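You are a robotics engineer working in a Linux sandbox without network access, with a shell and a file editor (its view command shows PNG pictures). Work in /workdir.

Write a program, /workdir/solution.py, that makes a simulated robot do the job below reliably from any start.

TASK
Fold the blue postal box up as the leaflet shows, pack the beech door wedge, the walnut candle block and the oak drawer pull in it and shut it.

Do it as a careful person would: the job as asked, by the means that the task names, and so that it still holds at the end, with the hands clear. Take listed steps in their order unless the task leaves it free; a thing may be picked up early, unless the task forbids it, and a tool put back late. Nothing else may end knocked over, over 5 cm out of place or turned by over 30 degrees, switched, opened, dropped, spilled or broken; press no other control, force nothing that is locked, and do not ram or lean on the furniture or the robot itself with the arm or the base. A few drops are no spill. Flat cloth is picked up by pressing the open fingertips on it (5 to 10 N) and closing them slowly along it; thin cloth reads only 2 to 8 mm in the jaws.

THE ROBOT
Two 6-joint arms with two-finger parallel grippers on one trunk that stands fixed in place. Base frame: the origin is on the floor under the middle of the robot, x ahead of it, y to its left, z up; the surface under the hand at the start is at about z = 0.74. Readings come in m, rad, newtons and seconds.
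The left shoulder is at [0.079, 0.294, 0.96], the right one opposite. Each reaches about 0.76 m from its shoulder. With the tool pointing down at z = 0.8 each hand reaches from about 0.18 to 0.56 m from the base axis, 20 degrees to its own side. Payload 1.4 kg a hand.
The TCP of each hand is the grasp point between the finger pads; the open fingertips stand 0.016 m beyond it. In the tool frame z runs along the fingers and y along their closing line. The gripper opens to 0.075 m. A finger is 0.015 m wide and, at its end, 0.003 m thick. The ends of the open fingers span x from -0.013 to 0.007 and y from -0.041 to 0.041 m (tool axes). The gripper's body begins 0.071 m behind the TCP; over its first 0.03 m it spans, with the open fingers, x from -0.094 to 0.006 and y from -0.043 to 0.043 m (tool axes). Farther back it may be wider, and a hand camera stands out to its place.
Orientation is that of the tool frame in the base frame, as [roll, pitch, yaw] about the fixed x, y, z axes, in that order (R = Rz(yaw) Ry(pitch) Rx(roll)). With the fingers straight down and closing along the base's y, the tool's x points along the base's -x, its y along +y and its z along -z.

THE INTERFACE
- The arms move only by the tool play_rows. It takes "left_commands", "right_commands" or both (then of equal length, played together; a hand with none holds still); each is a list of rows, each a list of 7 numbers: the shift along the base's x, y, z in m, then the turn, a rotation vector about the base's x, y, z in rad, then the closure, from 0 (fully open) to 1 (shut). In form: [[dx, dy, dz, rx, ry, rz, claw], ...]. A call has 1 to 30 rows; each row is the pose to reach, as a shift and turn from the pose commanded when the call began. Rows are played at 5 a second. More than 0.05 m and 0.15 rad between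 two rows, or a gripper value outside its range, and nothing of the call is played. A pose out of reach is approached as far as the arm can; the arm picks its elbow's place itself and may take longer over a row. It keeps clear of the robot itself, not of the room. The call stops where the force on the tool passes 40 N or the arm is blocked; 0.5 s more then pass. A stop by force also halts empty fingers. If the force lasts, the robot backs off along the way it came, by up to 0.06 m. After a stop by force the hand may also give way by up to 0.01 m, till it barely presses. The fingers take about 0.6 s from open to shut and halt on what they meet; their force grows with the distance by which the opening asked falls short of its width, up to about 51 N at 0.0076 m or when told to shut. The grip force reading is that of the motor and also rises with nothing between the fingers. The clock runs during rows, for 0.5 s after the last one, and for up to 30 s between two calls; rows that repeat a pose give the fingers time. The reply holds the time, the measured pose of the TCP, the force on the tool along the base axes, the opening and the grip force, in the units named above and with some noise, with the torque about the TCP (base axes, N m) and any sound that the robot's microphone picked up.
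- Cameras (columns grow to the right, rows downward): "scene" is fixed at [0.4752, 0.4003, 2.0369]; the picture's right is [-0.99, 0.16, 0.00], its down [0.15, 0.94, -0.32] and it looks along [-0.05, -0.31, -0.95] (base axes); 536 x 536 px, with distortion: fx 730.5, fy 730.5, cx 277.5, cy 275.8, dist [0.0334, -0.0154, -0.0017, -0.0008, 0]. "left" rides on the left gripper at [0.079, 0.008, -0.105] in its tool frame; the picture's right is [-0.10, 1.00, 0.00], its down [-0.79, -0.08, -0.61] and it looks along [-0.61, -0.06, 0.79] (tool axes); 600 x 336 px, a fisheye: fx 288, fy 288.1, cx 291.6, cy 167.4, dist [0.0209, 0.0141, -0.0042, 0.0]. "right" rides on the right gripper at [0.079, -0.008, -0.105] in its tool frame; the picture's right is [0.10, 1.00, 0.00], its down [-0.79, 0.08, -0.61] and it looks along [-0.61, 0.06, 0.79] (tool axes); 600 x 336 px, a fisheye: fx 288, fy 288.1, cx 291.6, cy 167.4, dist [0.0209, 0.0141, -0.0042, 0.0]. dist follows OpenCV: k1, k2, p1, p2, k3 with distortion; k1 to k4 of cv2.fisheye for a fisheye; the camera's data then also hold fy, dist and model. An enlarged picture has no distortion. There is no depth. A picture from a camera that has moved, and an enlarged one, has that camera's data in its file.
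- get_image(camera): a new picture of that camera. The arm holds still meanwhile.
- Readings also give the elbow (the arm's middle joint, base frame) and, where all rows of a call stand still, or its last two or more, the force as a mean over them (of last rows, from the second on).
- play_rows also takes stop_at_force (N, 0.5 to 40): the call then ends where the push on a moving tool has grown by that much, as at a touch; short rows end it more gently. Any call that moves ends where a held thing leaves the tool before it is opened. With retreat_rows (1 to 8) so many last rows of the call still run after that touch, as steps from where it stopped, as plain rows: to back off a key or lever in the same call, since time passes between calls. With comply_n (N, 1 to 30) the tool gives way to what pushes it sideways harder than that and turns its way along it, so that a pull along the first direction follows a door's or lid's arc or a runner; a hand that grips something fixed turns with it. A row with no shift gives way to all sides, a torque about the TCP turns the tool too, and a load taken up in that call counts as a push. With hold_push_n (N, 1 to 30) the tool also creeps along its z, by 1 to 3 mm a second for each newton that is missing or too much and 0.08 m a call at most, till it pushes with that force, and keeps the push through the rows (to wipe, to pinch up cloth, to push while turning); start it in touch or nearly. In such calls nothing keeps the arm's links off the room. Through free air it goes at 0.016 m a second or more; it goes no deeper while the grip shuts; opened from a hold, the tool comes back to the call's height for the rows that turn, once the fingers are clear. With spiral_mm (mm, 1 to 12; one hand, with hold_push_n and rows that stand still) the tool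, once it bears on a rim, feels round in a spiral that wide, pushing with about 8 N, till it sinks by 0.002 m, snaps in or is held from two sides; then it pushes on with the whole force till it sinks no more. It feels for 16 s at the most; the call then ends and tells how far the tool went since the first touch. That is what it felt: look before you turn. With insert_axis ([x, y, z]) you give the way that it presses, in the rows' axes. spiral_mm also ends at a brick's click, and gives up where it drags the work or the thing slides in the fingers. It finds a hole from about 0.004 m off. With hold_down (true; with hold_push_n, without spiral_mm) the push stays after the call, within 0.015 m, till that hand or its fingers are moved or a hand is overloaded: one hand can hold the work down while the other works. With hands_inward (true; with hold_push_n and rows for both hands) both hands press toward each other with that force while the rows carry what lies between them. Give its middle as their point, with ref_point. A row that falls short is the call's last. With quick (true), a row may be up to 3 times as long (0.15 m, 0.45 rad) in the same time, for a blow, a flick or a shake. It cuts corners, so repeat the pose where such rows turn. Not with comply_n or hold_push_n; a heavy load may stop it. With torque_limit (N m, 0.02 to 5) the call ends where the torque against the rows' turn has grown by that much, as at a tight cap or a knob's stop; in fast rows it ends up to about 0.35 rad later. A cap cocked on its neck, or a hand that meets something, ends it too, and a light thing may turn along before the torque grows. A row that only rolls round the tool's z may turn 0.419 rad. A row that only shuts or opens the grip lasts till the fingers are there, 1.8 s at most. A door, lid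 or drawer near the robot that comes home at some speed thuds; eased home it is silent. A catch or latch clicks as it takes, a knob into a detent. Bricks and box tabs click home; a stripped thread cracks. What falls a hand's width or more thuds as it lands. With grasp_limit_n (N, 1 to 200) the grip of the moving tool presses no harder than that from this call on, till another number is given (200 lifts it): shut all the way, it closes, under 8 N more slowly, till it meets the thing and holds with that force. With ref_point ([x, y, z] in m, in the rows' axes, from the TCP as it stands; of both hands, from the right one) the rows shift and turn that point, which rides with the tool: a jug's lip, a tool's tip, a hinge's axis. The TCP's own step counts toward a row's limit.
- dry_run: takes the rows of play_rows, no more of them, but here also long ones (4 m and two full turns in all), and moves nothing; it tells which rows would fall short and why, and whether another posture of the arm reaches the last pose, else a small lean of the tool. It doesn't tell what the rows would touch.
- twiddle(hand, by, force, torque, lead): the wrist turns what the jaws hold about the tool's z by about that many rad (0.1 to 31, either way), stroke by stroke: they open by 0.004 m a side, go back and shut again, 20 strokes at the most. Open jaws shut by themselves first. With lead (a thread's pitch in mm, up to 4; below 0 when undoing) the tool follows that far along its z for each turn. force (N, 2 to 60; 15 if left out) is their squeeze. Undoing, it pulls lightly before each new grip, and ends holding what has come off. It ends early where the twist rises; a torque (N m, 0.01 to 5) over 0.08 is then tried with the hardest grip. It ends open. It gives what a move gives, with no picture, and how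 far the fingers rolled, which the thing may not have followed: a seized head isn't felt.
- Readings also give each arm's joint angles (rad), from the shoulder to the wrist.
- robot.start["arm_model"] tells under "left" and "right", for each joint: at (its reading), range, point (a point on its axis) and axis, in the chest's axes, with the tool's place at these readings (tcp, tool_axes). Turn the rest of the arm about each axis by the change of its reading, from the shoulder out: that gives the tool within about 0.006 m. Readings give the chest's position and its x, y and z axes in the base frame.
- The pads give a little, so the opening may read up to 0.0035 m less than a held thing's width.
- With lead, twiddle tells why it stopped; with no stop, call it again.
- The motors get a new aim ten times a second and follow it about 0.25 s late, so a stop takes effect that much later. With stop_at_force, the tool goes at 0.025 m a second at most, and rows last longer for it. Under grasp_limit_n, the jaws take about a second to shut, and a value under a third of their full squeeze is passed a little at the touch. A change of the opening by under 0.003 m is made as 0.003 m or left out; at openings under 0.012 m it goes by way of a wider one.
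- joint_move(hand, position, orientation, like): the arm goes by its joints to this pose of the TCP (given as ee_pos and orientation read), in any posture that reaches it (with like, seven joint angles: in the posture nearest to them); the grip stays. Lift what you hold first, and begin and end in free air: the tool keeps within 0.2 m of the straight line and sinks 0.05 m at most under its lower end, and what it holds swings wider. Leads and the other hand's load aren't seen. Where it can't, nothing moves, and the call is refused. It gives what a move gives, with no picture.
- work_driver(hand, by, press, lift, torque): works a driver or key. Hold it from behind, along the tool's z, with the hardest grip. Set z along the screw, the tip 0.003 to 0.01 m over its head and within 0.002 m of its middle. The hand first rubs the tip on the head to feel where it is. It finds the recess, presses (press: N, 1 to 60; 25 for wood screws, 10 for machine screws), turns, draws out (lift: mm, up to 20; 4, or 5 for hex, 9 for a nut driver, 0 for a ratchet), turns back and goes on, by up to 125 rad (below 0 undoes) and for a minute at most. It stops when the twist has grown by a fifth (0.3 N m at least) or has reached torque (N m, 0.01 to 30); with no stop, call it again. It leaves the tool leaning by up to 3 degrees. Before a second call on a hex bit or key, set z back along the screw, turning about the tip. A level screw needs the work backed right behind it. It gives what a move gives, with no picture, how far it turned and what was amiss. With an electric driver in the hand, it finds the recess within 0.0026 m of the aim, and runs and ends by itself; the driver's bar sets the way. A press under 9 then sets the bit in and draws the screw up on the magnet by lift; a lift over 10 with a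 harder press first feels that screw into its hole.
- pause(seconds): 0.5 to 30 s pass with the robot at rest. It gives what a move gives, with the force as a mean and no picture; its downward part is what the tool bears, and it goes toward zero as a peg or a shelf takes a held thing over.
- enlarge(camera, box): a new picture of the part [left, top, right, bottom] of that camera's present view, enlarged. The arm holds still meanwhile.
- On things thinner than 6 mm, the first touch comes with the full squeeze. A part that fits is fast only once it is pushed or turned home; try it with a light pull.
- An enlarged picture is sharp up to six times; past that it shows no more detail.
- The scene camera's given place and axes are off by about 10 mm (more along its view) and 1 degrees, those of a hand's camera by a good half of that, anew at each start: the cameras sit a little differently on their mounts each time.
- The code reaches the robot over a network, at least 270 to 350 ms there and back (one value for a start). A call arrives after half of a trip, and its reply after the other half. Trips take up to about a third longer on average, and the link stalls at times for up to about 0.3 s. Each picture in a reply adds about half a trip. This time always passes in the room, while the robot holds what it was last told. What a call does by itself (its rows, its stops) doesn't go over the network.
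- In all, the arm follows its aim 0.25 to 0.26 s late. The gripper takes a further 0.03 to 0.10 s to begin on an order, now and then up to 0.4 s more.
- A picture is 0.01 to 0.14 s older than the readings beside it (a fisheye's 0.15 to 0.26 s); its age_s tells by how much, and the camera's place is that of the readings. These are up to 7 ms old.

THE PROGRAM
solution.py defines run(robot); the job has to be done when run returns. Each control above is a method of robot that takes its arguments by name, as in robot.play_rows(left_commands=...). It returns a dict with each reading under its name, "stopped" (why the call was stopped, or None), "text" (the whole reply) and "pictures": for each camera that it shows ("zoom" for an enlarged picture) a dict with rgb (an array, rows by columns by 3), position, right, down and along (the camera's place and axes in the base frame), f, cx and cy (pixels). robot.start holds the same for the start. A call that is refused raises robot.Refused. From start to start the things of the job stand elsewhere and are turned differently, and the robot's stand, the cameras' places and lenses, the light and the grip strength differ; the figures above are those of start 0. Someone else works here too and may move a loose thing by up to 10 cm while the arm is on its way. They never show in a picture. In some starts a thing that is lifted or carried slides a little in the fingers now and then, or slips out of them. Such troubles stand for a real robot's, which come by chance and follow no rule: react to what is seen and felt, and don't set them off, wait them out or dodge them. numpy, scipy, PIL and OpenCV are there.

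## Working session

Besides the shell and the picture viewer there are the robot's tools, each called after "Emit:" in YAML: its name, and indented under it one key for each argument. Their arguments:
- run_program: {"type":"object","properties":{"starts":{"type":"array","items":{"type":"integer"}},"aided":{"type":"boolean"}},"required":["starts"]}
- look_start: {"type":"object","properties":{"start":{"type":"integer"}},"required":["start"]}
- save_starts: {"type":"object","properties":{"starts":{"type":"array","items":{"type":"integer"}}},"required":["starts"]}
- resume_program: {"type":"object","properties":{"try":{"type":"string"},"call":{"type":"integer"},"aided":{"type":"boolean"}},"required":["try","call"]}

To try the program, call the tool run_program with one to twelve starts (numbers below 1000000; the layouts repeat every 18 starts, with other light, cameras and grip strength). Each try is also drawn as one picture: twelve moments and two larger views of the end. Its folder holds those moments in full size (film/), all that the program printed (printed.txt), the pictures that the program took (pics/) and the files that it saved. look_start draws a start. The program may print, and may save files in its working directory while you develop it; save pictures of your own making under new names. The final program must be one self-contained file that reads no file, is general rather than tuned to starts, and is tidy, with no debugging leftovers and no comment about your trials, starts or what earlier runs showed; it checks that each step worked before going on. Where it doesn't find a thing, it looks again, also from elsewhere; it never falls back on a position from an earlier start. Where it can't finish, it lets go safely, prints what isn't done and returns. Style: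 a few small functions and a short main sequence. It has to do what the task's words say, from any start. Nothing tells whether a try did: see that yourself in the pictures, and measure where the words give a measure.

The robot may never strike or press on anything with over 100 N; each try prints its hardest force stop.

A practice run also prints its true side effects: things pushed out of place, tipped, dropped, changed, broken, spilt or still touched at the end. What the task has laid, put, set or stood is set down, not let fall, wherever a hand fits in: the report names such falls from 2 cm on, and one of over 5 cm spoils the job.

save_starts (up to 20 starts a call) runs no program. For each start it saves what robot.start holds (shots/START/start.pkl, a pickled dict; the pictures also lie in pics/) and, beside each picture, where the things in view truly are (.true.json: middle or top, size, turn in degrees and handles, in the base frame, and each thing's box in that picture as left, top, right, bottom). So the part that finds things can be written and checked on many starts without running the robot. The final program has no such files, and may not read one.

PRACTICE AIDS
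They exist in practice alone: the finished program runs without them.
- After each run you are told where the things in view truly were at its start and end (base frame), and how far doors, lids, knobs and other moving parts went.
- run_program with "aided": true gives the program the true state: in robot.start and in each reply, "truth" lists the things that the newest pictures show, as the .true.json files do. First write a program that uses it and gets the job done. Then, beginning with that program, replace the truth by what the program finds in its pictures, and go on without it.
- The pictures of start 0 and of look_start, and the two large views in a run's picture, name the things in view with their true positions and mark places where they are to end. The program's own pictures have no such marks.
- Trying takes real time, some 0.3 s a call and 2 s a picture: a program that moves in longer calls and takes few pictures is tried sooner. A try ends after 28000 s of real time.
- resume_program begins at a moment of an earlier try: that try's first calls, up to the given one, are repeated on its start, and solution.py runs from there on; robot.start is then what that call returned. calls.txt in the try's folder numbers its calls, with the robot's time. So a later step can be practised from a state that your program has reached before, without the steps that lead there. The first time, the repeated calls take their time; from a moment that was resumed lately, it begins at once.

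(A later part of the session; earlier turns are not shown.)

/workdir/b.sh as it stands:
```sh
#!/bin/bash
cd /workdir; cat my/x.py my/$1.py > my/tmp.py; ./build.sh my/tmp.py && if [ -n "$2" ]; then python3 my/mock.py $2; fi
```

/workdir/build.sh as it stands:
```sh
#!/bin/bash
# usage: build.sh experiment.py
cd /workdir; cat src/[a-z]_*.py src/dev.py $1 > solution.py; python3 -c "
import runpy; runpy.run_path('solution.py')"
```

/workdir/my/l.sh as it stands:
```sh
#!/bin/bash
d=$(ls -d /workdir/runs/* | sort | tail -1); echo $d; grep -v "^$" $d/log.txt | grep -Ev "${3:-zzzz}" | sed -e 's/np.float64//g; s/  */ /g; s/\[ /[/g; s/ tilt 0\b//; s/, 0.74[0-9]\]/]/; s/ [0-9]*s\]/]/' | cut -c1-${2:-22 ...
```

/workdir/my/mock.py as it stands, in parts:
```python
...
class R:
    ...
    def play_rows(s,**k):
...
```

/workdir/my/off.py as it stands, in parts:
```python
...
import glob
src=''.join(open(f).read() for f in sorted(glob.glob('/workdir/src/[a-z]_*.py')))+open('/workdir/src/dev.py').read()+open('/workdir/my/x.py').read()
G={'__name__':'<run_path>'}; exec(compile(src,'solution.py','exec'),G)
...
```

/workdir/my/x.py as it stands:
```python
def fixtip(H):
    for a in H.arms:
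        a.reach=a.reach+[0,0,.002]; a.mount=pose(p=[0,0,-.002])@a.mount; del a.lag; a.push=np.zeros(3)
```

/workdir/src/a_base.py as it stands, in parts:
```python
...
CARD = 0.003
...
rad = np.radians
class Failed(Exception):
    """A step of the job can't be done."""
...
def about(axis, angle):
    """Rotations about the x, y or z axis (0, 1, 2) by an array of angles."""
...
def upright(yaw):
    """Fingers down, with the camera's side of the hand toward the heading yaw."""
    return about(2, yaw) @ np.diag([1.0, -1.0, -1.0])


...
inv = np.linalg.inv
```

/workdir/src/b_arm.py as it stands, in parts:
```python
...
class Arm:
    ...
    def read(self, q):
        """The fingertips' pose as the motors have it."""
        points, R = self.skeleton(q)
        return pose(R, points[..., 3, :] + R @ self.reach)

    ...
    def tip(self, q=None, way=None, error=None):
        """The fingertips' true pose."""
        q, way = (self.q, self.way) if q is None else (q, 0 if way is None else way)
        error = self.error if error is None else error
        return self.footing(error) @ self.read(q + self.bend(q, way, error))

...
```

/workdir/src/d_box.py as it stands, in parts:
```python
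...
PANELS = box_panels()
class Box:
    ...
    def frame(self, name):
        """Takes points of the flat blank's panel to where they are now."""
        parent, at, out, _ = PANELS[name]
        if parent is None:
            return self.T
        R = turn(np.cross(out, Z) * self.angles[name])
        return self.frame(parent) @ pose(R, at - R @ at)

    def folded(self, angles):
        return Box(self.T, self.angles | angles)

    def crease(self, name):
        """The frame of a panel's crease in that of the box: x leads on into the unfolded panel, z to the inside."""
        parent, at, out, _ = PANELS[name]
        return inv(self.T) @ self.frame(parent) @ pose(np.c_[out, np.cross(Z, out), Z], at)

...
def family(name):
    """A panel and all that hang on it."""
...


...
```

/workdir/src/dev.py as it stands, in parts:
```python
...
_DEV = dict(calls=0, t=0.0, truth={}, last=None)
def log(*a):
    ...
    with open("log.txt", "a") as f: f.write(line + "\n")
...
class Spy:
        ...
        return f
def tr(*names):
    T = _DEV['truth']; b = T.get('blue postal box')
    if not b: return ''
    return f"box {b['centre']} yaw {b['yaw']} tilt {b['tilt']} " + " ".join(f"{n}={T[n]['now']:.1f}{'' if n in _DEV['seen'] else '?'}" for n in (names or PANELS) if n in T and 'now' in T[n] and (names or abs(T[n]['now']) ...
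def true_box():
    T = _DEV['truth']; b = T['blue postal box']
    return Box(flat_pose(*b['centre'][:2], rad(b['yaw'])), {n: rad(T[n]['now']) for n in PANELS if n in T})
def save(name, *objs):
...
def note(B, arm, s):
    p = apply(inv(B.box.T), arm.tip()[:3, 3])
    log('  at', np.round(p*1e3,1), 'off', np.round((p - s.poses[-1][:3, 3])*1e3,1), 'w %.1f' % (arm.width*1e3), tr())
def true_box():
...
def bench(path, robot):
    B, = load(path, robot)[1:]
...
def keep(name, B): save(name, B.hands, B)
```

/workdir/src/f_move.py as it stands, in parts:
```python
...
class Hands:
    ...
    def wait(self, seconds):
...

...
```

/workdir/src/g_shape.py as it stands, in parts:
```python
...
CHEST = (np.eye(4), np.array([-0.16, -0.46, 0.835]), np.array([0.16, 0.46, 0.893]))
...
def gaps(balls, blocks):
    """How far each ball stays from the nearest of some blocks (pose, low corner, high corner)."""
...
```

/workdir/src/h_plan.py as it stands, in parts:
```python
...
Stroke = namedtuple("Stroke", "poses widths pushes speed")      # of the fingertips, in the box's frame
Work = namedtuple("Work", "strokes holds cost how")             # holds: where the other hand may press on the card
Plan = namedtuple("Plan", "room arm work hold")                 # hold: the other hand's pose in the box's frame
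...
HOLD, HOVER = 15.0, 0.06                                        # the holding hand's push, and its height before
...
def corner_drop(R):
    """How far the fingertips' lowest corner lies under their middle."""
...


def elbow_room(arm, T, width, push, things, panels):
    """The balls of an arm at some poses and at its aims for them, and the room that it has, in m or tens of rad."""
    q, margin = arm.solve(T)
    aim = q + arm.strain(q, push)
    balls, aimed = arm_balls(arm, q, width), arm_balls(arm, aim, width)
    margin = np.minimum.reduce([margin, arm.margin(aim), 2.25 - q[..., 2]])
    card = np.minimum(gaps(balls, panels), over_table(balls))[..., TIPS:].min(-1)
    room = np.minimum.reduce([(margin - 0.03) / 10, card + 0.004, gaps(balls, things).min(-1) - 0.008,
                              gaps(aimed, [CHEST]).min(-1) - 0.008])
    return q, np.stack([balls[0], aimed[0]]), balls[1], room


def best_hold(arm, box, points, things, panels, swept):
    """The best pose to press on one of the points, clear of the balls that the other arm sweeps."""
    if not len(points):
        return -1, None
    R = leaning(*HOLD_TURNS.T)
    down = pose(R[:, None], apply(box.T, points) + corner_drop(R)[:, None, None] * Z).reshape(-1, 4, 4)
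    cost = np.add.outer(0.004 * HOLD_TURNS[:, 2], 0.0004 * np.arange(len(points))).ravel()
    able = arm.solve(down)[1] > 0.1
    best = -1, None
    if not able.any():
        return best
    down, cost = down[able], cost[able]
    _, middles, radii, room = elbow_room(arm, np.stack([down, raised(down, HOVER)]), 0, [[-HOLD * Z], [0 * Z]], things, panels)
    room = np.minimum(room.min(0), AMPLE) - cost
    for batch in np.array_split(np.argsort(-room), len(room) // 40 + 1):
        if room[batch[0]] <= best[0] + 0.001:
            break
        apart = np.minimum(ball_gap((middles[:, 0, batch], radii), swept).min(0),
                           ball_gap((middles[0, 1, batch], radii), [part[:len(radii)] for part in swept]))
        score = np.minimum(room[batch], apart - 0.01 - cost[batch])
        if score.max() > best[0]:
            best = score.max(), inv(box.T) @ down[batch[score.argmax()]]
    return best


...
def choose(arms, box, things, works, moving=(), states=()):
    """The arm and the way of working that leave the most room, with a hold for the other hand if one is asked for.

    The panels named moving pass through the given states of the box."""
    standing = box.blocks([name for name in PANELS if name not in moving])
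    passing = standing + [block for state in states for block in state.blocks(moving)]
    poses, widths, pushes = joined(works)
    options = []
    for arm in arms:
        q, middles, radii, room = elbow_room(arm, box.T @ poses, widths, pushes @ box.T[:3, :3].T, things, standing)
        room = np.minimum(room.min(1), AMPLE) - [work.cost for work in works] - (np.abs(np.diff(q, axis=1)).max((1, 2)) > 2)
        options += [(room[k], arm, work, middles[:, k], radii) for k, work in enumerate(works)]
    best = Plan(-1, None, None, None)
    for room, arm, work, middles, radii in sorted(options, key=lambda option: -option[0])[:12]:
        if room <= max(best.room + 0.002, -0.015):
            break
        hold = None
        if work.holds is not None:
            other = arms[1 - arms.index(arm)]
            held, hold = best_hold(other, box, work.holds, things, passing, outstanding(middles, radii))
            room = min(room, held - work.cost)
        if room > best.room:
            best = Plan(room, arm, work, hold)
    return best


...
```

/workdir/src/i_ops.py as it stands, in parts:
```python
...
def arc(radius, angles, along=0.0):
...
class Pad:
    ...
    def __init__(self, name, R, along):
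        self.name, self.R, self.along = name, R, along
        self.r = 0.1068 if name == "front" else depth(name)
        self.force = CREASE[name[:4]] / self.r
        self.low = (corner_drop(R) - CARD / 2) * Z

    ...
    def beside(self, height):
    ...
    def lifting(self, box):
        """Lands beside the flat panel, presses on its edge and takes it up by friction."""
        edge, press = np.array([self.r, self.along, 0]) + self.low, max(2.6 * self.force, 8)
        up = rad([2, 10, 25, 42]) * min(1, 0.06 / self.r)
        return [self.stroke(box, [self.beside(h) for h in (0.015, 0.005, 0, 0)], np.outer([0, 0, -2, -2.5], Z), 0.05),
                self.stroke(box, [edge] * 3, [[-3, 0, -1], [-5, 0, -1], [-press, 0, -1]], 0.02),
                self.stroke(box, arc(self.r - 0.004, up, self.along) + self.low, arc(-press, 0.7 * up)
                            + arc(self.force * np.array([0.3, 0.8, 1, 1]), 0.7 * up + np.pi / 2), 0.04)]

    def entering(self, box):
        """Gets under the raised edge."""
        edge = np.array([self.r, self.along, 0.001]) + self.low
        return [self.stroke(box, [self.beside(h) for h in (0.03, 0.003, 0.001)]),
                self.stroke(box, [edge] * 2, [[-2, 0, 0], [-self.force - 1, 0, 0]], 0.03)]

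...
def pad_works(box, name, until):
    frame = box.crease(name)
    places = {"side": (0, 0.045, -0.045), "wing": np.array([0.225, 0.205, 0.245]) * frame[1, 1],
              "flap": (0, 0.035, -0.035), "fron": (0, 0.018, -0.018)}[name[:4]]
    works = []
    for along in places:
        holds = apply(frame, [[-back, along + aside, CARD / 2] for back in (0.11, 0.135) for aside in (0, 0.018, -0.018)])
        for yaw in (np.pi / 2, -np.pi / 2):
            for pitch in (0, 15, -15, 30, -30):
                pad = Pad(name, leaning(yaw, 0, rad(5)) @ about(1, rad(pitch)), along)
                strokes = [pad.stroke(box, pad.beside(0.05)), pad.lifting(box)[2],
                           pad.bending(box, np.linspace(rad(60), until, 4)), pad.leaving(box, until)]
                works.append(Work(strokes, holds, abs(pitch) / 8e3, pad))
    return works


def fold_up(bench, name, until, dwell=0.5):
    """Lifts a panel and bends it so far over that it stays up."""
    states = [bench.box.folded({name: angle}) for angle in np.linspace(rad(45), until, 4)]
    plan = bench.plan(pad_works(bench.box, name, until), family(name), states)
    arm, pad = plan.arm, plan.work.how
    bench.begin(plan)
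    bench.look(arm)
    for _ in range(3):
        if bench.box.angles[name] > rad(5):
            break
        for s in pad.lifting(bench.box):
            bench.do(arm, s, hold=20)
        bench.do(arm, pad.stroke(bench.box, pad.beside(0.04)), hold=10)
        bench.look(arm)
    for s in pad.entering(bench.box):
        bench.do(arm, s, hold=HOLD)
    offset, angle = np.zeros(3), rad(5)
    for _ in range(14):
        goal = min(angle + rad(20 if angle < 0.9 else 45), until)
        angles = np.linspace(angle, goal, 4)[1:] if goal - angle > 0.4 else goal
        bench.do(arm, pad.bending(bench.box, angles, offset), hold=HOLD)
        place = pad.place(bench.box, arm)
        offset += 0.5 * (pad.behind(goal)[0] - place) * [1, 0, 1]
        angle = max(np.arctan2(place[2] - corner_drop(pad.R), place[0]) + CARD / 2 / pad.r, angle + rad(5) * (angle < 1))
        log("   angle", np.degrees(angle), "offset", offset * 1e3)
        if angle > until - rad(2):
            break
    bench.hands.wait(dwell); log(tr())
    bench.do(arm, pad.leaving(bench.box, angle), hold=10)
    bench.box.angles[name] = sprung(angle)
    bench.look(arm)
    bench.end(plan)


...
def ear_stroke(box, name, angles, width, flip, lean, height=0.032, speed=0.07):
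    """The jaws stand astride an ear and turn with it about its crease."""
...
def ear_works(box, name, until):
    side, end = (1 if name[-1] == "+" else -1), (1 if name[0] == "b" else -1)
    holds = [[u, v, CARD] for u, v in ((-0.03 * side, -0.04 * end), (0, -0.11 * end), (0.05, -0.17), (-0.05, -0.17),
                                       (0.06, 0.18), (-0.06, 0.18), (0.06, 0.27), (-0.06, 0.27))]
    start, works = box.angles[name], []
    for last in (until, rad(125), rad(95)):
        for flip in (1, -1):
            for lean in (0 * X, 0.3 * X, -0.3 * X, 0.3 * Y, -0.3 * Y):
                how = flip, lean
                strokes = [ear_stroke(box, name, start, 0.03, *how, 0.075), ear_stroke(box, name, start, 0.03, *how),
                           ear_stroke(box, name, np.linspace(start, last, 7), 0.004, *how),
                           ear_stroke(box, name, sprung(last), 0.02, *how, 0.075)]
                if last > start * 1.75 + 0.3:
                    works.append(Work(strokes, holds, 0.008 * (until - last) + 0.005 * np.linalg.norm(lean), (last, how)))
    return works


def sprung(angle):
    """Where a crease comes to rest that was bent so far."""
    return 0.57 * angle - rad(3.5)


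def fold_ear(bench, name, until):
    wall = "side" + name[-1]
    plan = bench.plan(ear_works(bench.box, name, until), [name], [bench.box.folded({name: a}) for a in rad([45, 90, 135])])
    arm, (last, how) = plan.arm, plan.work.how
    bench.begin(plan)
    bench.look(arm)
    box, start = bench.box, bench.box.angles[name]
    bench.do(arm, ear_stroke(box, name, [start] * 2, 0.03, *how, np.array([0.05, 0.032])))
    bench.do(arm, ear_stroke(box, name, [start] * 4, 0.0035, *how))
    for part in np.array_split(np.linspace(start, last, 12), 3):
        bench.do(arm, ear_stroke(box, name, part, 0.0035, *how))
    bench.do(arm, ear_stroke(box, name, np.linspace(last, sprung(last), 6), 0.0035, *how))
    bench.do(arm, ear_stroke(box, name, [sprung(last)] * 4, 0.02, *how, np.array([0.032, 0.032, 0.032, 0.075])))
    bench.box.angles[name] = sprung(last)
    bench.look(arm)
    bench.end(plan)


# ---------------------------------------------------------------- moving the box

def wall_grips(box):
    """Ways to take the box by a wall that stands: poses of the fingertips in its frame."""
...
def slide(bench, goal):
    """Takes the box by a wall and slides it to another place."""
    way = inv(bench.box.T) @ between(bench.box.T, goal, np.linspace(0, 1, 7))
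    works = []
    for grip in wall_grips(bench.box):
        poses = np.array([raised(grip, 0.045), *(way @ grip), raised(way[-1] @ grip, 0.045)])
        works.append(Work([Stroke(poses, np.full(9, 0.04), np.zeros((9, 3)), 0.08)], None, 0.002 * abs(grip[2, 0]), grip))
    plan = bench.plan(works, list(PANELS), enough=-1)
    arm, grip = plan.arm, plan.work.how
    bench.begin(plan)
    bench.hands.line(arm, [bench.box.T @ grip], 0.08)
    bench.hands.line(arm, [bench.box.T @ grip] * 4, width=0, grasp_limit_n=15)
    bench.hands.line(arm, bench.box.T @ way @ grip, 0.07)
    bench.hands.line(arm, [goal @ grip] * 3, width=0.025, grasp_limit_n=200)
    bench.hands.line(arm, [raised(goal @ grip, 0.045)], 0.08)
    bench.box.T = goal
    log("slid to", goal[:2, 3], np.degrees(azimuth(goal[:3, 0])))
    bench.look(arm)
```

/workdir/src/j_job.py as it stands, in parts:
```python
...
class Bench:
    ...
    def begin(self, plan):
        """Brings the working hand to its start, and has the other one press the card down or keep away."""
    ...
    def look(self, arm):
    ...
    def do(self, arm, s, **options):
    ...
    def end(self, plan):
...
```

View /workdir/runs/034_start6/film.png

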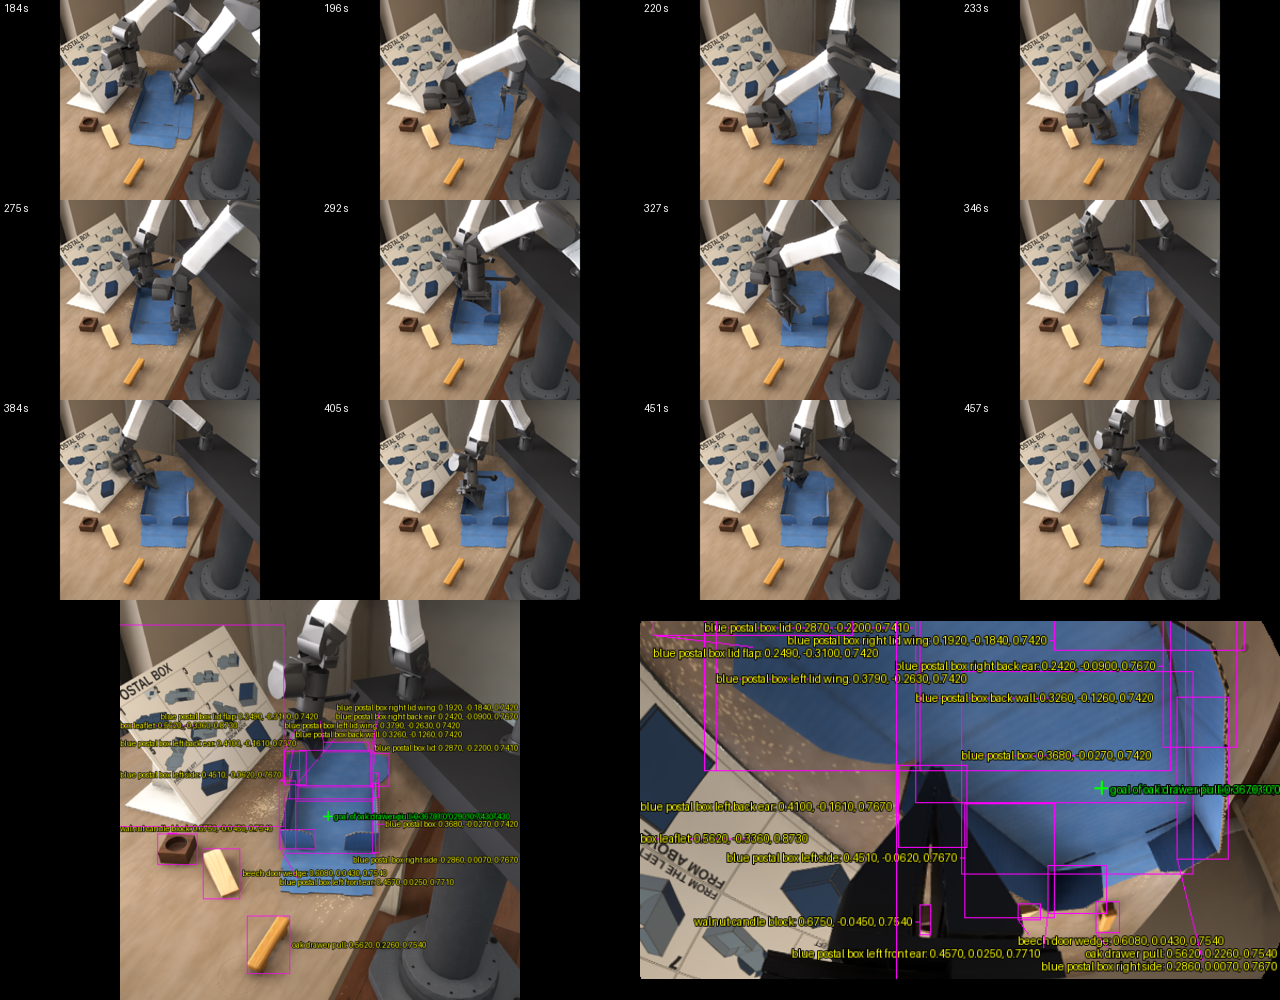

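```bash
cd /workdir && python3 - <<'E'
s=open('src/h_plan.py').read()
s=s.replace('''Work = namedtuple("Work", "strokes holds cost how")             # holds: where the other hand may press on the card''',
'''Work = namedtuple("Work", "strokes holds press cost how")       # the other hand may press on one of the holds''')
s=s.replace('''    room = np.minimum.reduce([(margin - 0.03) / 10, card + 0.004, gaps(balls, things).min(-1) - 0.008,
                              gaps(aimed, [CHEST]).min(-1) - 0.008])''','''    give = np.linalg.norm(aimed[0][..., 0, :] - balls[0][..., 0, :], axis=-1)
    room = np.minimum.reduce([(margin - 0.03) / 10, card + 0.004, gaps(balls, things).min(-1) - 0.008,
                              gaps(aimed, [CHEST]).min(-1) - 0.008, (0.135 - give) / 2])''')
s=s.replace('def best_hold(arm, box, points, things, panels, swept):','def best_hold(arm, box, points, press, things, panels, swept):')
s=s.replace('[[-HOLD * Z], [0 * Z]]','[[box.T[:3, :3] @ press], [0 * Z]]')
s=s.replace('best_hold(other, box, work.holds, things','best_hold(other, box, work.holds, work.press, things')
open('src/h_plan.py','w').write(s)
s=open('src/i_ops.py').read()
s=s.replace('for back in (0.11, 0.135) for aside','for back in (0.085, 0.11) for aside')
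s=s.replace('works.append(Work(strokes, holds, abs(pitch) / 8e3, pad))','works.append(Work(strokes, holds, 0.6 * pad.press * frame[:3, 0] - 20 * Z, abs(pitch) / 8e3, pad))')
s=s.replace('''        self.low = (corner''','''        self.press = max(2.6 * self.force, 8)
        self.low = (corner''')
s=s.replace('edge, press = np.array([self.r, self.along, 0]) + self.low, max(2.6 * self.force, 8)','edge, press = np.array([self.r, self.along, 0]) + self.low, self.press')
s=s.replace('Work(strokes, holds, 0.008 *','Work(strokes, holds, -10 * Z, 0.008 *')
s=s.replace('None, 0.002 * abs(grip[2, 0]), grip)','None, None, 0.002 * abs(grip[2, 0]), grip)')
s=s.replace('''    bench.do(arm, ear_stroke(box, name, np.linspace(last, sprung(last), 6), 0.0035, *how))
    bench.do(arm, ear_stroke(box, name, [sprung(last)] * 4, 0.02, *how, np.array([0.032, 0.032, 0.032, 0.075])))
''','''    bench.hands.wait(dwell)
    bench.do(arm, ear_stroke(box, name, np.linspace(last, sprung(last), 6), np.linspace(0.008, 0.016, 6), *how))
    bench.do(arm, ear_stroke(box, name, sprung(last), 0.02, *how, 0.075))
''')
s=s.replace('def fold_ear(bench, name, until):','def fold_ear(bench, name, until, dwell=2):')
s=s.replace('''

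# ---------------------------------------------------------------- moving the box''','''

# ---------------------------------------------------------------- the front wall

class Roller:
    """The inner finger, which raises the front wall and rolls its top over the ears; the outer one backs the wall."""

    def __init__(self, R):
        self.R = R

    def stroke(self, box, points, widths=0.045, pushes=(0, 0, 0), speed=0.06):
        return stroke(box.crease("front"), self.R, points + corner_drop(self.R) * Z, widths, pushes, speed, -X)

    def place(self, box, arm):
        T = inv(box.T @ box.crease("front")) @ arm.tip()
        return T[:3, 3] - T[:3, 1] * np.sign(T[0, 1]) * arm.width / 2 - corner_drop(self.R) * Z

    def raising(self, box, angles):
        return self.stroke(box, arc(0.107, angles) + [0.006, 0, -0.018], pushes=arc(1.5, angles + np.pi / 2))

    def on_top(self, bends):
        """Where the finger is with the inner wall turned so far from upright."""
        bends = np.atleast_1d(bends)
        back = np.outer(np.interp(bends, rad([60, 120]), [0.003, 0]), X)
        return 0.0508 * Z + arc(0.0069, np.pi / 2 + bends / 2) + arc(0.031, np.pi / 2 + bends) + arc(CARD / 2, bends) + back

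    def rolling(self, box, bends, offset=0):
        bends = np.atleast_1d(bends)
        points = self.on_top(bends)
        pushes = arc(-np.interp(bends, rad([30, 70]), [7, 5]), bends) - np.outer(np.interp(bends, rad([0, 50]), [3, 0]), Z)
        pushes[:, 0] = np.minimum(pushes[:, 0], 0)
        widths = np.interp(bends, rad([95, 115]), [0.012, 0.002]) - points[:, 0]
        return self.stroke(box, points + offset, np.where(bends < rad(80), 0.05, widths), pushes)


def roll_works(box):
    holds = [[u, v, CARD] for v in (0.05, 0.11, 0.18, 0.26) for u in (0, 0.02, -0.02)]
    works = []
    for yaw in (np.pi / 2, -np.pi / 2):
        for pitch in (0, 15, -15, 30, -30):
            roller = Roller(upright(yaw) @ about(1, rad(pitch)))
            first = arc(0.107, box.angles["front"]) + [0.02, 0, 0.02]
            strokes = [roller.stroke(box, first), roller.raising(box, rad([45, 90])), roller.rolling(box, rad([10, 60, 100, 175]))]
            works.append(Work(strokes, holds, np.array([0, -4.2, -HOLD]), abs(pitch) / 8e3, roller))
    return works


def roll_front(bench):
    states = [bench.box.folded({"front": a, "rim": b, "inner": b}) for a, b in rad([[45, 0], [90, 0], [90, 25], [90, 50]])]
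    plan = bench.plan(roll_works(bench.box), family("front"), states)
    arm, roller = plan.arm, plan.work.how
    bench.begin(plan)
    bench.look(arm)
    box = bench.box
    bench.do(arm, roller.stroke(box, arc(0.107, box.angles["front"]) + [0.02, 0, -0.018]), hold=HOLD)
    bench.do(arm, roller.raising(box, np.linspace(box.angles["front"], np.pi / 2, 4)), hold=HOLD)
    offset, bend = np.zeros(3), 0
    for _ in range(14):
        goal = min(bend + rad(25), rad(175))
        bench.do(arm, roller.rolling(box, goal, offset), hold=HOLD)
        place = roller.place(box, arm)
        offset += 0.5 * (roller.on_top(goal)[0] - place) * [1, 0, 1]
        bends = rad(np.arange(0, 181))
        bend = bends[np.linalg.norm(roller.on_top(bends) - place * [1, 0, 1], axis=1).argmin()]
        log("   bend", np.degrees(bend), "place", place * 1e3, "offset", offset * 1e3)
        if bend > rad(150):
            break
    low = roller.on_top(rad(180))
    bench.do(arm, roller.stroke(box, np.tile(low + [0.005, 0, 0], (6, 1)), 0.0), hold=10)
    bench.do(arm, roller.stroke(box, low + [[-0.007, 0, 0], [-0.007, 0, 0], [-0.007, 0, 0.06]], 0.025), hold=10)
    bench.look(arm)
    bench.end(plan)


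# ---------------------------------------------------------------- moving the box''')
open('src/i_ops.py','w').write(s)
s=open('src/dev.py').read()
a=s.index('def tr(*names)'); b=s.index('def true_box()')
s=s[:a]+'''def tr(*names):
    T = _DEV['truth']; b = T.get('blue postal box')
    if not b: return ''
    now = {n: round(T[n]['now']) for n in PANELS if n in T}; now['box'] = (*np.round(np.array(b['centre'][:2])*1e3).astype(int).tolist(), b['yaw'], b['tilt'])
    old = _DEV.get('told', {}) if not names else {}; _DEV['told'] = now
    return " ".join(f"{n.replace(' ear','E')}={v}{'' if n in _DEV['seen'] or n == 'box' else '?'}" for n, v in now.items() if v != old.get(n, 0))
'''+s[b:]
s=s.replace("log('  at', np.round(p*1e3,1), 'off', np.round((p - s.poses[-1][:3, 3])*1e3,1), 'w %.1f' % (arm.width*1e3), tr())","log('  at', np.round(p*1e3).astype(int), 'off', np.round((p - s.poses[-1][:3, 3])*1e3).astype(int), 'w%.0f' % (arm.width*1e3), tr())")
open('src/dev.py','w').write(s)
E
cat > my/e14.py <<'E'
def main(robot):
    B=bench('/workdir/runs/033_start6/ck_front ear-.pkl',robot); log(tr(1))
    for name in ('back ear-','back ear+'):
        fold_ear(B,name,rad(163))
    keep('ears',B); log(tr(1))
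    fold_up(B,'front',rad(80)); keep('front',B); log(tr(1))
    roll_front(B); keep('rolled',B); log(tr(1))
E
./b.sh e14 200 | grep -Ev " at \[|angle|route|aim off|bend" | cut -c1-200
```

```text
[135 341s] side+=85? backE+=-5? frontE+=84? side-=81? frontE-=82? box=(367, -28, 157.0, 0)
[135 341s] plan ['back ear-'] 0.013 right 0.1s p[-87. 122.  75.] cam 90 lean 0 to -180 HOLD p[   0. -110.    4.] cam 59 lean 12 to -67
[146 26s] search -0.001 182 0.013 0.7s
[146 26s] plan ['floor'] 0.020 left 0.0s p[86. -0. 76.] cam -90 lean 0 to -180
[152 41s] slid to [0.38 0.  ] 156.875
[152 41s] plan ['back ear+'] 0.015 left 1.0s p[ 90. 112.  75.] cam -95 lean 17 to -95 HOLD p[-60. 180.   3.] cam 35 lean 12 to 113
[163 68s] CHECKPOINT ears call 163
[163 68s] side+=85? backE+=-5? frontE+=84? side-=81? frontE-=82? box=(367, -28, 157.0, 0)
[163 68s] plan ['front'] 0.018 left 0.4s p[ -18. -175.   52.] cam -0 lean 5 to -90 HOLD p[-18.   3.   5.] cam 159 lean 30 to 113
[184 113s] 
[186 119s] CHECKPOINT front call 186
[186 119s] side+=85? backE+=-5? frontE+=84? side-=81? frontE-=82? box=(367, -28, 157.0, 0)
[186 119s] plan ['front'] 0.016 left 0.3s p[   0. -205.   93.] cam -0 lean 15 to -0 HOLD p[  0. 110.   4.] cam 60 lean 12 to 23
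[196 142s] CHECKPOINT rolled call 196
[196 142s] side+=85? backE+=-5? frontE+=84? side-=81? frontE-=82? box=(367, -28, 157.0, 0)
```

Emit:
resume_program:
  try: "033_start6"
  call: 135
  aided: true

```text
start 6: the program ran to its end; ended at 503 s after 61 calls; force stops 0; side effects: none; picture: runs/035_start6/film.png
truly, at the start (base frame, m): blue postal box middle [0.357, -0.019, 0.741], turned 153.0 degrees; beech door wedge middle [0.608, 0.043, 0.754], turned 100.0 degrees; blue postal box inside top [0.356, -0.02, 0.743], turned 153.0 degrees; walnut candle block middle [0.675, -0.045, 0.754], turned 155.0 degrees; oak drawer pull middle [0.562, 0.226, 0.754], turned 47.0 degrees; blue postal box right front ear middle [0.305, 0.128, 0.741], turned to -0.0 degrees (shut 90.0, open 0.0); blue postal box front wall middle [0.405, 0.077, 0.741], turned to -0.0 degrees (shut 90.0, open 0.0); blue postal box wall top middle [0.418, 0.103, 0.741], turned to -0.0 degrees (shut 90.0, open 0.0); blue postal box right side middle [0.256, 0.032, 0.741], turned to 0.0 degrees (shut 90.0, open 0.0); blue postal box inner wall middle [0.431, 0.128, 0.741], turned to -0.0 degrees (shut 90.0, open 0.0); blue postal box back wall middle [0.308, -0.115, 0.741], turned to -0.0 degrees (shut 90.0, open 0.0); blue postal box lid middle [0.262, -0.206, 0.741], turned to 0.0 degrees (shut 90.0, open 0.0); blue postal box left back ear middle [0.409, -0.165, 0.741], turned to 0.0 degrees (shut 90.0, open 0.0); blue postal box left lid wing middle [0.352, -0.254, 0.741], turned to 0.0 degrees (shut 90.0, open 0.0); blue postal box right back ear middle [0.209, -0.064, 0.741], turned to 0.0 degrees (shut 90.0, open 0.0); blue postal box right lid wing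 middle [0.17, -0.163, 0.741], turned to 0.0 degrees (shut 90.0, open 0.0)
truly, at the end (base frame, m): blue postal box middle [0.387, 0.004, 0.742], turned 158.0 degrees; beech door wedge middle [0.608, 0.043, 0.754], turned 100.0 degrees; blue postal box inside top [0.386, 0.002, 0.743], turned 158.0 degrees; walnut candle block middle [0.675, -0.045, 0.754], turned 155.0 degrees; oak drawer pull middle [0.562, 0.226, 0.754], turned 47.0 degrees; blue postal box back wall middle [0.347, -0.096, 0.742], turned to -0.0 degrees (shut 90.0, open 0.0); blue postal box right back ear middle [0.3, -0.048, 0.77], turned to 84.6 degrees (shut 90.0, open 0.0); blue postal box left back ear middle [0.412, -0.102, 0.77], turned to 69.6 degrees (shut 90.0, open 0.0); blue postal box right front ear middle [0.362, 0.102, 0.77], turned to 83.8 degrees (shut 90.0, open 0.0); blue postal box left front ear middle [0.474, 0.057, 0.77], turned to 81.3 degrees (shut 90.0, open 0.0); blue postal box front wall middle [0.427, 0.103, 0.742], turned to 0.0 degrees (shut 90.0, open 0.0); blue postal box wall top middle [0.438, 0.13, 0.742], turned to 0.4 degrees (shut 90.0, open 0.0); blue postal box lid middle [0.308, -0.19, 0.741], turned to 0.0 degrees (shut 90.0, open 0.0); blue postal box inner wall middle [0.449, 0.156, 0.742], turned to 0.5 degrees (shut 90.0, open 0.0); blue postal box right side middle [0.304, 0.037, 0.767], turned to 83.0 degrees (shut 90.0, open 0.0); blue postal box left side middle [0.47, -0.03, 0.767], turned to 83.2 degrees (shut 90.0, open 0.0)
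truly, parts that move: blue postal box right front ear turns from 90 (shut) to 0 (open) degrees: -0 at the start, -0 to 84 on the way, 83.8 at the end; blue postal box front wall turns from 90 (shut) to 0 (open) degrees: -0 at the start, -0.1 to 13 on the way, 0 at the end; blue postal box wall top turns from 90 (shut) to 0 (open) degrees: -0 at the start, -1.1 to 14.6 on the way, 0.4 at the end; blue postal box right side turns from 90 (shut) to 0 (open) degrees: 0 at the start, 0 to 91.8 on the way, 83 at the end; blue postal box inner wall turns from 90 (shut) to 0 (open) degrees: -0 at the start, -1.1 to 13.5 on the way, 0.5 at the end; blue postal box back wall turns from 90 (shut) to 0 (open) degrees: -0 at the start, -0.5 to 0.2 on the way, -0 at the end; blue postal box lid turns from 90 (shut) to 0 (open) degrees: 0 at the start, -0.2 to 0.4 on the way, 0 at the end; blue postal box left back ear turns from 90 (shut) to 0 (open) degrees: 0 at the start, -0.4 to 124.9 on the way, 69.6 at the end
```

```bash
cd /workdir && my/l.sh 100 170 "route|angle|aim off|STOPPED"
```

```text
/workdir/runs/035_start6
[135] side+=85? backE+=-5? frontE+=84 side-=81 frontE-=82 box=(367, -28, 157.0, 0)
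[135] plan ['back ear-'] 0.013 right 0.1s p[-87. 122. 75.] cam 90 lean 0 to -180 HOLD p[0. -110. 4.] cam 59 lean 12 to -67
[138] at [-87 121 30] off [0 -2 -2] w30 
[139] at [-88 120 29] off [-1 -2 -3] w3 side-=89 frontE-=81
[140] at [-63 114 28] off [-1 -1 -4] w3 side-=90 backE-=34
[141] at [-44 87 28] off [-1 0 -4] w3 side-=91 backE-=79
[142] at [-50 54 28] off [0 1 -4] w3 side-=92 backE-=125
[144] at [-45 95 28] off [0 0 -4] w14 side-=84 backE-=70
[145] at [-45 95 72] off [0 0 -3] w20 
[146] search -0.001 182 0.013 0.8s
[146] plan ['floor'] 0.020 left 0.0s p[86. 0. 76.] cam -90 lean 0 to -180
[152] slid to [0.38 0. ] 156.901
[152] plan ['back ear+'] 0.015 left 27.9s p[90. 112. 75.] cam -95 lean 17 to -95 HOLD p[-60. 180. 3.] cam 34 lean 12 to 112
[155] at [90 113 33] off [0 1 1] w30 side-=83 box=(387, 3, 158.0, 0)
[156] at [91 113 32] off [1 1 0] w3 side+=89
[157] at [66 103 31] off [2 -1 -1] w3 side+=91 backE+=38
[158] at [56 72 32] off [3 1 0] w3 side+=92 backE+=100
[159] at [79 47 33] off [2 1 1] w3 side+=89 backE+=162
[161] at [53 79 32] off [1 0 0] w17 side+=83 backE+=85
[162] at [52 79 75] off [-1 0 0] w20 
[163] CHECKPOINT ears call 163
[163] side+=83 backE+=85 frontE+=84 side-=83 backE-=70 frontE-=81 box=(387, 3, 158.0, 0)
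[163] plan ['front'] 0.018 left 0.6s p[-18. -175. 52.] cam -0 lean 5 to -90 HOLD p[-18. 3. 5.] cam 159 lean 30 to 112
[166] at [-14 -175 2] off [4 1 0] w40 
[167] at [-15 -163 3] off [3 5 1] w40 
[168] at [-14 -150 48] off [4 5 5] w40 front=13 rim=15 inner=14
[169] at [-16 -173 43] off [2 3 2] w40 front=1 rim=-1 inner=-1
[170] at [-13 -172 2] off [5 3 1] w40 
[171] at [-15 -164 3] off [3 5 1] w41 
[172] at [-14 -150 49] off [4 6 6] w40 front=13 rim=15 inner=14
[173] at [-11 -172 43] off [7 3 1] w40 front=1 rim=-1 inner=-1
[174] at [-14 -173 3] off [4 2 1] w40 
[175] at [-15 -163 3] off [3 5 1] w41 
[176] at [-13 -103 51] off [5 52 8] w40 
[177] at [-16 -171 43] off [2 4 1] w40 
[178] at [-18 -172 5] off [0 4 2] w40 box=(387, 4, 158.0, 0)
[179] at [-19 -165 5] off [-1 3 2] w40 
[180] at [-19 -133 46] off [-1 26 6] w40 front=0 rim=0 inner=1
[181] at [-18 -123 78] off [0 21 3] w40 
[182] at [-18 -98 96] off [0 16 4] w40 
[183] at [-19 -82 103] off [-1 15 6] w40 
[184] 
[185] at [-19 -151 137] off [-1 4 1] w40 
[186] CHECKPOINT front call 186
[186] inner=1 side+=83 backE+=85 frontE+=84 side-=83 backE-=70 frontE-=81 box=(387, 4, 158.0, 0)
[186] plan ['front'] 0.015 left 0.4s p[-0. -231. 23.] cam 0 lean 15 to 0 HOLD p[-0. 110. 4.] cam 59 lean 12 to 22
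[189] at [3 -231 0] off [3 0 15] w45 
[190] at [0 -101 92] off [0 9 0] w45 
[191] at [10 -64 77] off [10 32 -12] w50 
[191] bend 69.000 place [-41.926 11.053 76.335] offset [15.846 0. 4.965]
[192] at [17 -84 49] off [17 2 -14] w47 
[192] bend 116.000 place [-20.615 17.114 45.518] offset [8.765 0. 9.626]
[193] at [12 -79 33] off [12 -2 -9] w29 
[193] bend 157.000 place [-16.452 11.849 30.152] offset [3.402 0. 9.528]
[194] at [4 -78 22] off [4 0 -1] w0 
[195] at [0 -78 83] off [0 0 0] w25 inner=0
[196] CHECKPOINT rolled call 196
[196] side+=83 backE+=85 frontE+=84 side-=83 backE-=70 frontE-=81 box=(387, 4, 158.0, 0)
```

```bash
cd /workdir && python3 - <<'E'
s=open('src/i_ops.py').read()
a=s.index('        edge, press = np.array([self.r, self.along, 0])'); b=s.index('    def entering(')
s=s[:a]+'''        edge, up = np.array([self.r, self.along, 0]) + self.low, rad([2, 10, 25, 45])
        inward = self.press * np.array([1, 1, 0.7, 0.5] if self.name == "front" else [1, 1, 0.9, 0.7])
        lead = up * (0.9 if self.name == "front" else 0.7)
        return [self.stroke(box, [self.beside(h) for h in (0.015, 0.004, 0, 0)], np.outer([0, 0, -3, -4], Z), 0.05),
                self.stroke(box, [edge] * 3, [[-4, 0, -3], [-7, 0, -3], [-self.press, 0, -2]], 0.02),
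                self.stroke(box, arc(self.r - 0.003, up, self.along) + self.low,
                            arc(-inward, lead) + arc(self.force * np.array([0.3, 0.8, 1, 1]), lead + np.pi / 2), 0.04)]

'''+s[b:]
s=s.replace('0.008 * (until - last)','0.012 * (last < until) + 0.004 * (until - last)')
s=s.replace('return 0.57 * angle - rad(3.5)','return 0.57 * (angle - rad(12))')
s=s.replace('def fold_ear(bench, name, until, dwell=2):','def fold_ear(bench, name, until, dwell=4):')
s=s.replace('''        bench.look(arm)
    for s in pad.entering(bench.box):''','''        bench.look(arm)
    else:
        raise Failed("the " + name + " doesn't come up")
    for s in pad.entering(bench.box):''').replace('''    for _ in range(3):
        if bench.box.angles[name] > rad(5):''','''    for _ in range(4):
        if bench.box.angles[name] > rad(5):''')
s=s.replace('''        bench.do(arm, pad.stroke(bench.box, pad.beside(0.04)), hold=10)
''','''        bench.do(arm, pad.stroke(bench.box, pad.beside(0.04)), hold=10)
        bench.box.angles[name] = rad(10)
''')
s=s.replace('offset, angle = np.zeros(3), rad(5)','offset, angle = np.zeros(3), bench.box.angles[name]')
open('src/i_ops.py','w').write(s)
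E
cat > my/e15.py <<'E'
def main(robot):
    B=bench('/workdir/runs/035_start6/ck_ears.pkl',robot); log(tr(1))
    fold_ear(B,'back ear-',rad(165))
    keep('ears',B); log(tr(1))
    fold_up(B,'front',rad(80)); keep('front',B); log(tr(1))
    roll_front(B); keep('rolled',B); log(tr(1))
E
./b.sh e15 200 | grep -Ev " at \[|angle|route|aim off|bend" | cut -c1-200
```

```text
[163 421s] side+=83? backE+=85? frontE+=84? side-=83? backE-=70? frontE-=81? box=(387, 3, 158.0, 0)
[163 421s] search -0.014 174 0.013 0.9s
[163 421s] plan ['floor'] 0.020 left 0.0s p[-86. -40.  76.] cam 90 lean 0 to -180
[169 14s] slid to [0.34 0.  ] 157.598
[169 14s] plan ['back ear-'] 0.014 left 1.2s p[-45.  94.  75.] cam 20 lean 16 to 20 HOLD p[-60. 270.   5.] cam 6 lean 30 to -128
[180 39s] CHECKPOINT ears call 180
[180 39s] side+=83? backE+=85? frontE+=84? side-=83? backE-=70? frontE-=81? box=(387, 3, 158.0, 0)
[180 39s] plan ['front'] 0.015 left 0.9s p[  18. -175.   52.] cam -0 lean 5 to -90 HOLD p[36. 28.  7.] cam 126 lean 45 to 142
[192 67s] 
[194 72s] CHECKPOINT front call 194
[194 72s] side+=83? backE+=85? frontE+=84? side-=83? backE-=70? frontE-=81? box=(387, 3, 158.0, 0)
[194 72s] plan ['front'] 0.015 left 0.4s p[   0. -209.   89.] cam -0 lean 15 to -0 HOLD p[  0. 110.   4.] cam -37 lean 12 to -68
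[204 98s] CHECKPOINT rolled call 204
[204 98s] side+=83? backE+=85? frontE+=84? side-=83? backE-=70? frontE-=81? box=(387, 3, 158.0, 0)
```

Emit:
resume_program:
  try: "035_start6"
  call: 163
  aided: true

```text
start 6: the program ran to its end; ended at 550 s after 50 calls; force stops 0; side effects: none; picture: runs/036_start6/film.png
truly, at the start (base frame, m): blue postal box middle [0.357, -0.019, 0.741], turned 153.0 degrees; beech door wedge middle [0.608, 0.043, 0.754], turned 100.0 degrees; blue postal box inside top [0.356, -0.02, 0.743], turned 153.0 degrees; walnut candle block middle [0.675, -0.045, 0.754], turned 155.0 degrees; oak drawer pull middle [0.562, 0.226, 0.754], turned 47.0 degrees; blue postal box right front ear middle [0.305, 0.128, 0.741], turned to -0.0 degrees (shut 90.0, open 0.0); blue postal box front wall middle [0.405, 0.077, 0.741], turned to -0.0 degrees (shut 90.0, open 0.0); blue postal box wall top middle [0.418, 0.103, 0.741], turned to -0.0 degrees (shut 90.0, open 0.0); blue postal box right side middle [0.256, 0.032, 0.741], turned to 0.0 degrees (shut 90.0, open 0.0); blue postal box inner wall middle [0.431, 0.128, 0.741], turned to -0.0 degrees (shut 90.0, open 0.0); blue postal box back wall middle [0.308, -0.115, 0.741], turned to -0.0 degrees (shut 90.0, open 0.0); blue postal box lid middle [0.262, -0.206, 0.741], turned to 0.0 degrees (shut 90.0, open 0.0); blue postal box left back ear middle [0.409, -0.165, 0.741], turned to 0.0 degrees (shut 90.0, open 0.0); blue postal box left lid wing middle [0.352, -0.254, 0.741], turned to 0.0 degrees (shut 90.0, open 0.0); blue postal box right back ear middle [0.209, -0.064, 0.741], turned to 0.0 degrees (shut 90.0, open 0.0); blue postal box right lid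 wing middle [0.17, -0.163, 0.741], turned to 0.0 degrees (shut 90.0, open 0.0)
truly, at the end (base frame, m): blue postal box middle [0.346, 0.004, 0.741], turned 158.0 degrees; beech door wedge middle [0.608, 0.043, 0.754], turned 100.0 degrees; blue postal box inside top [0.345, 0.002, 0.743], turned 158.0 degrees; walnut candle block middle [0.675, -0.045, 0.754], turned 155.0 degrees; oak drawer pull middle [0.562, 0.226, 0.754], turned 47.0 degrees; blue postal box inner wall middle [0.379, 0.086, 0.798], turned to 59.2 degrees (shut 90.0, open 0.0); blue postal box wall top middle [0.388, 0.108, 0.785], turned to 46.1 degrees (shut 90.0, open 0.0); blue postal box back wall middle [0.306, -0.096, 0.741], turned to 0.0 degrees (shut 90.0, open 0.0); blue postal box front wall middle [0.382, 0.094, 0.762], turned to 51.8 degrees (shut 90.0, open 0.0); blue postal box right back ear middle [0.26, -0.049, 0.769], turned to 84.6 degrees (shut 90.0, open 0.0); blue postal box left back ear middle [0.374, -0.09, 0.77], turned to 93.6 degrees (shut 90.0, open 0.0); blue postal box right front ear middle [0.321, 0.101, 0.769], turned to 84.1 degrees (shut 90.0, open 0.0); blue postal box left front ear middle [0.433, 0.057, 0.77], turned to 82.2 degrees (shut 90.0, open 0.0); blue postal box lid middle [0.268, -0.191, 0.741], turned to -0.0 degrees (shut 90.0, open 0.0); blue postal box right side middle [0.264, 0.037, 0.767], turned to 85.4 degrees (shut 90.0, open 0.0); blue postal box left side middle [0.429, -0.03, 0.767], turned to 83.4 degrees (shut 90.0, open 0.0)
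truly, parts that move: blue postal box right front ear turns from 90 (shut) to 0 (open) degrees: -0 at the start, -0 to 113.5 on the way, 84.1 at the end; blue postal box front wall turns from 90 (shut) to 0 (open) degrees: -0 at the start, -0.1 to 93.2 on the way, 51.8 at the end; blue postal box wall top turns from 90 (shut) to 0 (open) degrees: -0 at the start, -0.9 to 89.3 on the way, 46.1 at the end; blue postal box right side turns from 90 (shut) to 0 (open) degrees: 0 at the start, 0 to 91.8 on the way, 85.4 at the end; blue postal box inner wall turns from 90 (shut) to 0 (open) degrees: -0 at the start, -0.9 to 109 on the way, 59.2 at the end; blue postal box back wall turns from 90 (shut) to 0 (open) degrees: -0 at the start, -1.1 to 4.5 on the way, 0 at the end; blue postal box lid turns from 90 (shut) to 0 (open) degrees: 0 at the start, -0.2 to 1.5 on the way, -0 at the end; blue postal box left back ear turns from 90 (shut) to 0 (open) degrees: 0 at the start, -0.4 to 162.8 on the way, 93.6 at the end
```

```bash
cd /workdir && my/l.sh 100 170 "route|angle|aim off|STOPPED"
```

```text
/workdir/runs/036_start6
[163] side+=83 backE+=85 frontE+=84 side-=83 backE-=70 frontE-=81 box=(387, 3, 158.0, 0)
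[163] search -0.014 174 0.013 0.9s
[163] plan ['floor'] 0.020 left 0.0s p[-86. -40. 76.] cam 90 lean 0 to -180
[169] slid to [0.34 0. ] 157.598
[169] plan ['back ear-'] 0.014 left 19.5s p[-45. 94. 75.] cam 20 lean 16 to 20 HOLD p[-60. 270. 5.] cam 6 lean 30 to -128
[172] at [-43 96 32] off [2 2 0] w30 side-=84 box=(346, 4, 158.0, 0)
[173] at [-43 97 30] off [2 3 -2] w3 
[174] at [-40 74 32] off [2 0 0] w3 back=-1 lid=1 side-=81 backE-=94
[175] at [-52 48 33] off [1 -2 1] w3 back=4 lid=0 side-=79 backE-=130 box=(346, 3, 158.0, 5)
[176] at [-74 33 32] off [1 -3 0] w3 lid=2 side-=85 backE-=163 box=(346, 3, 158.0, 6)
[178] at [-42 81 32] off [0 1 0] w17 back=0 lid=0 side-=80 backE-=94 box=(346, 3, 158.0, 0)
[179] at [-43 81 76] off [0 0 1] w20 
[180] CHECKPOINT ears call 180
[180] side+=83 backE+=85 frontE+=84 side-=80 backE-=94 frontE-=81 box=(346, 3, 158.0, 0)
[180] plan ['front'] 0.012 left 0.9s p[18. -175. 52.] cam -0 lean 5 to -90 HOLD p[36. 28. 7.] cam 126 lean 45 to 142
[183] at [22 -173 2] off [4 2 0] w40 box=(346, 4, 158.0, 0)
[184] at [21 -165 2] off [3 3 1] w40 
[185] at [19 -110 76] off [1 25 1] w40 front=1 rim=-1 inner=-1
[186] at [16 -171 43] off [-2 4 1] w40 
[187] at [22 -171 2] off [4 4 0] w40 
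[188] at [20 -165 3] off [2 4 1] w40 
[189] at [22 -131 77] off [4 4 2] w40 front=34 rim=14 inner=13
[190] at [18 -172 43] off [0 3 1] w40 front=12 rim=0 inner=1
[191] at [21 -172 5] off [3 4 2] w40 front=4 inner=0
[192] at [20 -164 5] off [2 4 2] w40 front=3
[193] at [20 -150 55] off [2 3 3] w40 front=27 rim=5 inner=4
[194] at [20 -130 79] off [2 2 3] w40 front=41 rim=9 inner=8
[195] at [20 -102 96] off [2 1 5] w40 front=59 frontE-=82
[196] at [20 -80 98] off [2 2 2] w40 front=72 rim=8 inner=7 side+=82 frontE+=86 side-=79 frontE-=85
[197] 
[198] at [18 -154 135] off [0 1 0] w40 front=36 rim=1 inner=1 frontE+=84 frontE-=82
[199] CHECKPOINT front call 199
[199] front=36 rim=1 inner=1 side+=82 backE+=85 frontE+=84 side-=79 backE-=94 frontE-=82 box=(346, 4, 158.0, 0)
[199] plan ['front'] 0.015 left 0.4s p[-0. -210. 86.] cam -0 lean 15 to -0 HOLD p[-0. 110. 4.] cam -37 lean 12 to -68
[202] at [0 -209 49] off [0 1 1] w45 
[203] at [-2 -107 94] off [-2 3 2] w45 front=86 rim=6 inner=5 frontE+=89 frontE-=88
[204] at [-1 -85 87] off [-1 12 -3] w48 front=93 rim=17 inner=12 side+=81 frontE+=114 frontE-=106
[204] bend 41.000 place [-21.063 -0.947 84.452] offset [5.414 0. 0.907]
[205] at [-1 -73 73] off [-1 10 -1] w49 rim=44 inner=13 frontE+=110 side-=78 frontE-=104
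[205] bend 68.000 place [-32.398 -1.168 71.248] offset [7.229 0. 0.566]
[206] at [-1 -70 63] off [-1 7 4] w46 front=92 rim=60 inner=15 side+=82 frontE+=106 side-=82 frontE-=106
[206] bend 84.000 place [-34.022 -1.187 60.902] offset [6.895 0. -2.172]
[207] at [-1 -68 57] off [-1 5 10] w42 rim=55 inner=33 side+=83 side-=83
[207] bend 94.000 place [-34.349 -1.239 54.876] offset [6.636 0. -6.544]
[208] at [-1 -66 53] off [-1 6 16] w36 front=91 rim=58 inner=37 side+=85 frontE+=104 side-=85 frontE-=104
[208] bend 101.000 place [-33.423 -1.208 50.667] offset [6.479 0. -11.585]
[209] at [-1 -67 50] off [-1 6 22] w36 rim=51 inner=53 frontE+=103 frontE-=103
[209] bend 107.000 place [-32.202 -1.076 47.704] offset [6.526 0. -16.975]
[210] at [3 -70 18] off [3 4 -2] w33 front=88 rim=89 inner=60 side+=89 frontE+=90 side-=89 frontE-=90
[210] bend 154.000 place [-28.395 3.123 15.697] offset [5.551 0. -7.834]
[211] at [2 -78 19] off [2 0 -4] w8 front=90 rim=71 inner=109 side+=88 side-=88 box=(346, 3, 158.0, 0)
[212] at [0 -76 82] off [0 2 0] w25 front=52 rim=46 inner=59 side+=85 frontE+=84 side-=84 frontE-=82 box=(346, 4, 158.0, 0)
[213] CHECKPOINT rolled call 213
[213] front=52 rim=46 inner=59 side+=85 backE+=85 frontE+=84 side-=83 backE-=94 frontE-=82 box=(346, 4, 158.0, 0)
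```

```bash
cd /workdir && cat > my/e16.py <<'E'
def main(robot):
    r=Spy(robot); log(tr(1)); log([ (k,v) for k,v in _DEV['truth']['inner'].items()])
    r.get_image(camera='left')
    def go(tag,dz,claw,n=3,**k):
        a=r.play_rows(left_commands=[[0,0,dz*min(1,(i+1)/2),0,0,0,claw] for i in range(n)],**k)
        log(tag,a['left_ee_pos'],a['left_force'],a['left_grip_width'],a['left_grasp_force'],tr('x')[:60])
    go('down',-.012,1); go('down',-.012,1); go('down',-.012,1)
    go('loose',0,1-.0085/.075); go('loose',0,1-.0115/.075); go('tight',0,1); go('down',-.01,1)
    r.get_image(camera='left')
    go('up',.03,1-.025/.075,4); go('up',.04,1-.025/.075,4)
    r.get_image(camera='left')
E
./b.sh e16
```

```text
(no output)
```

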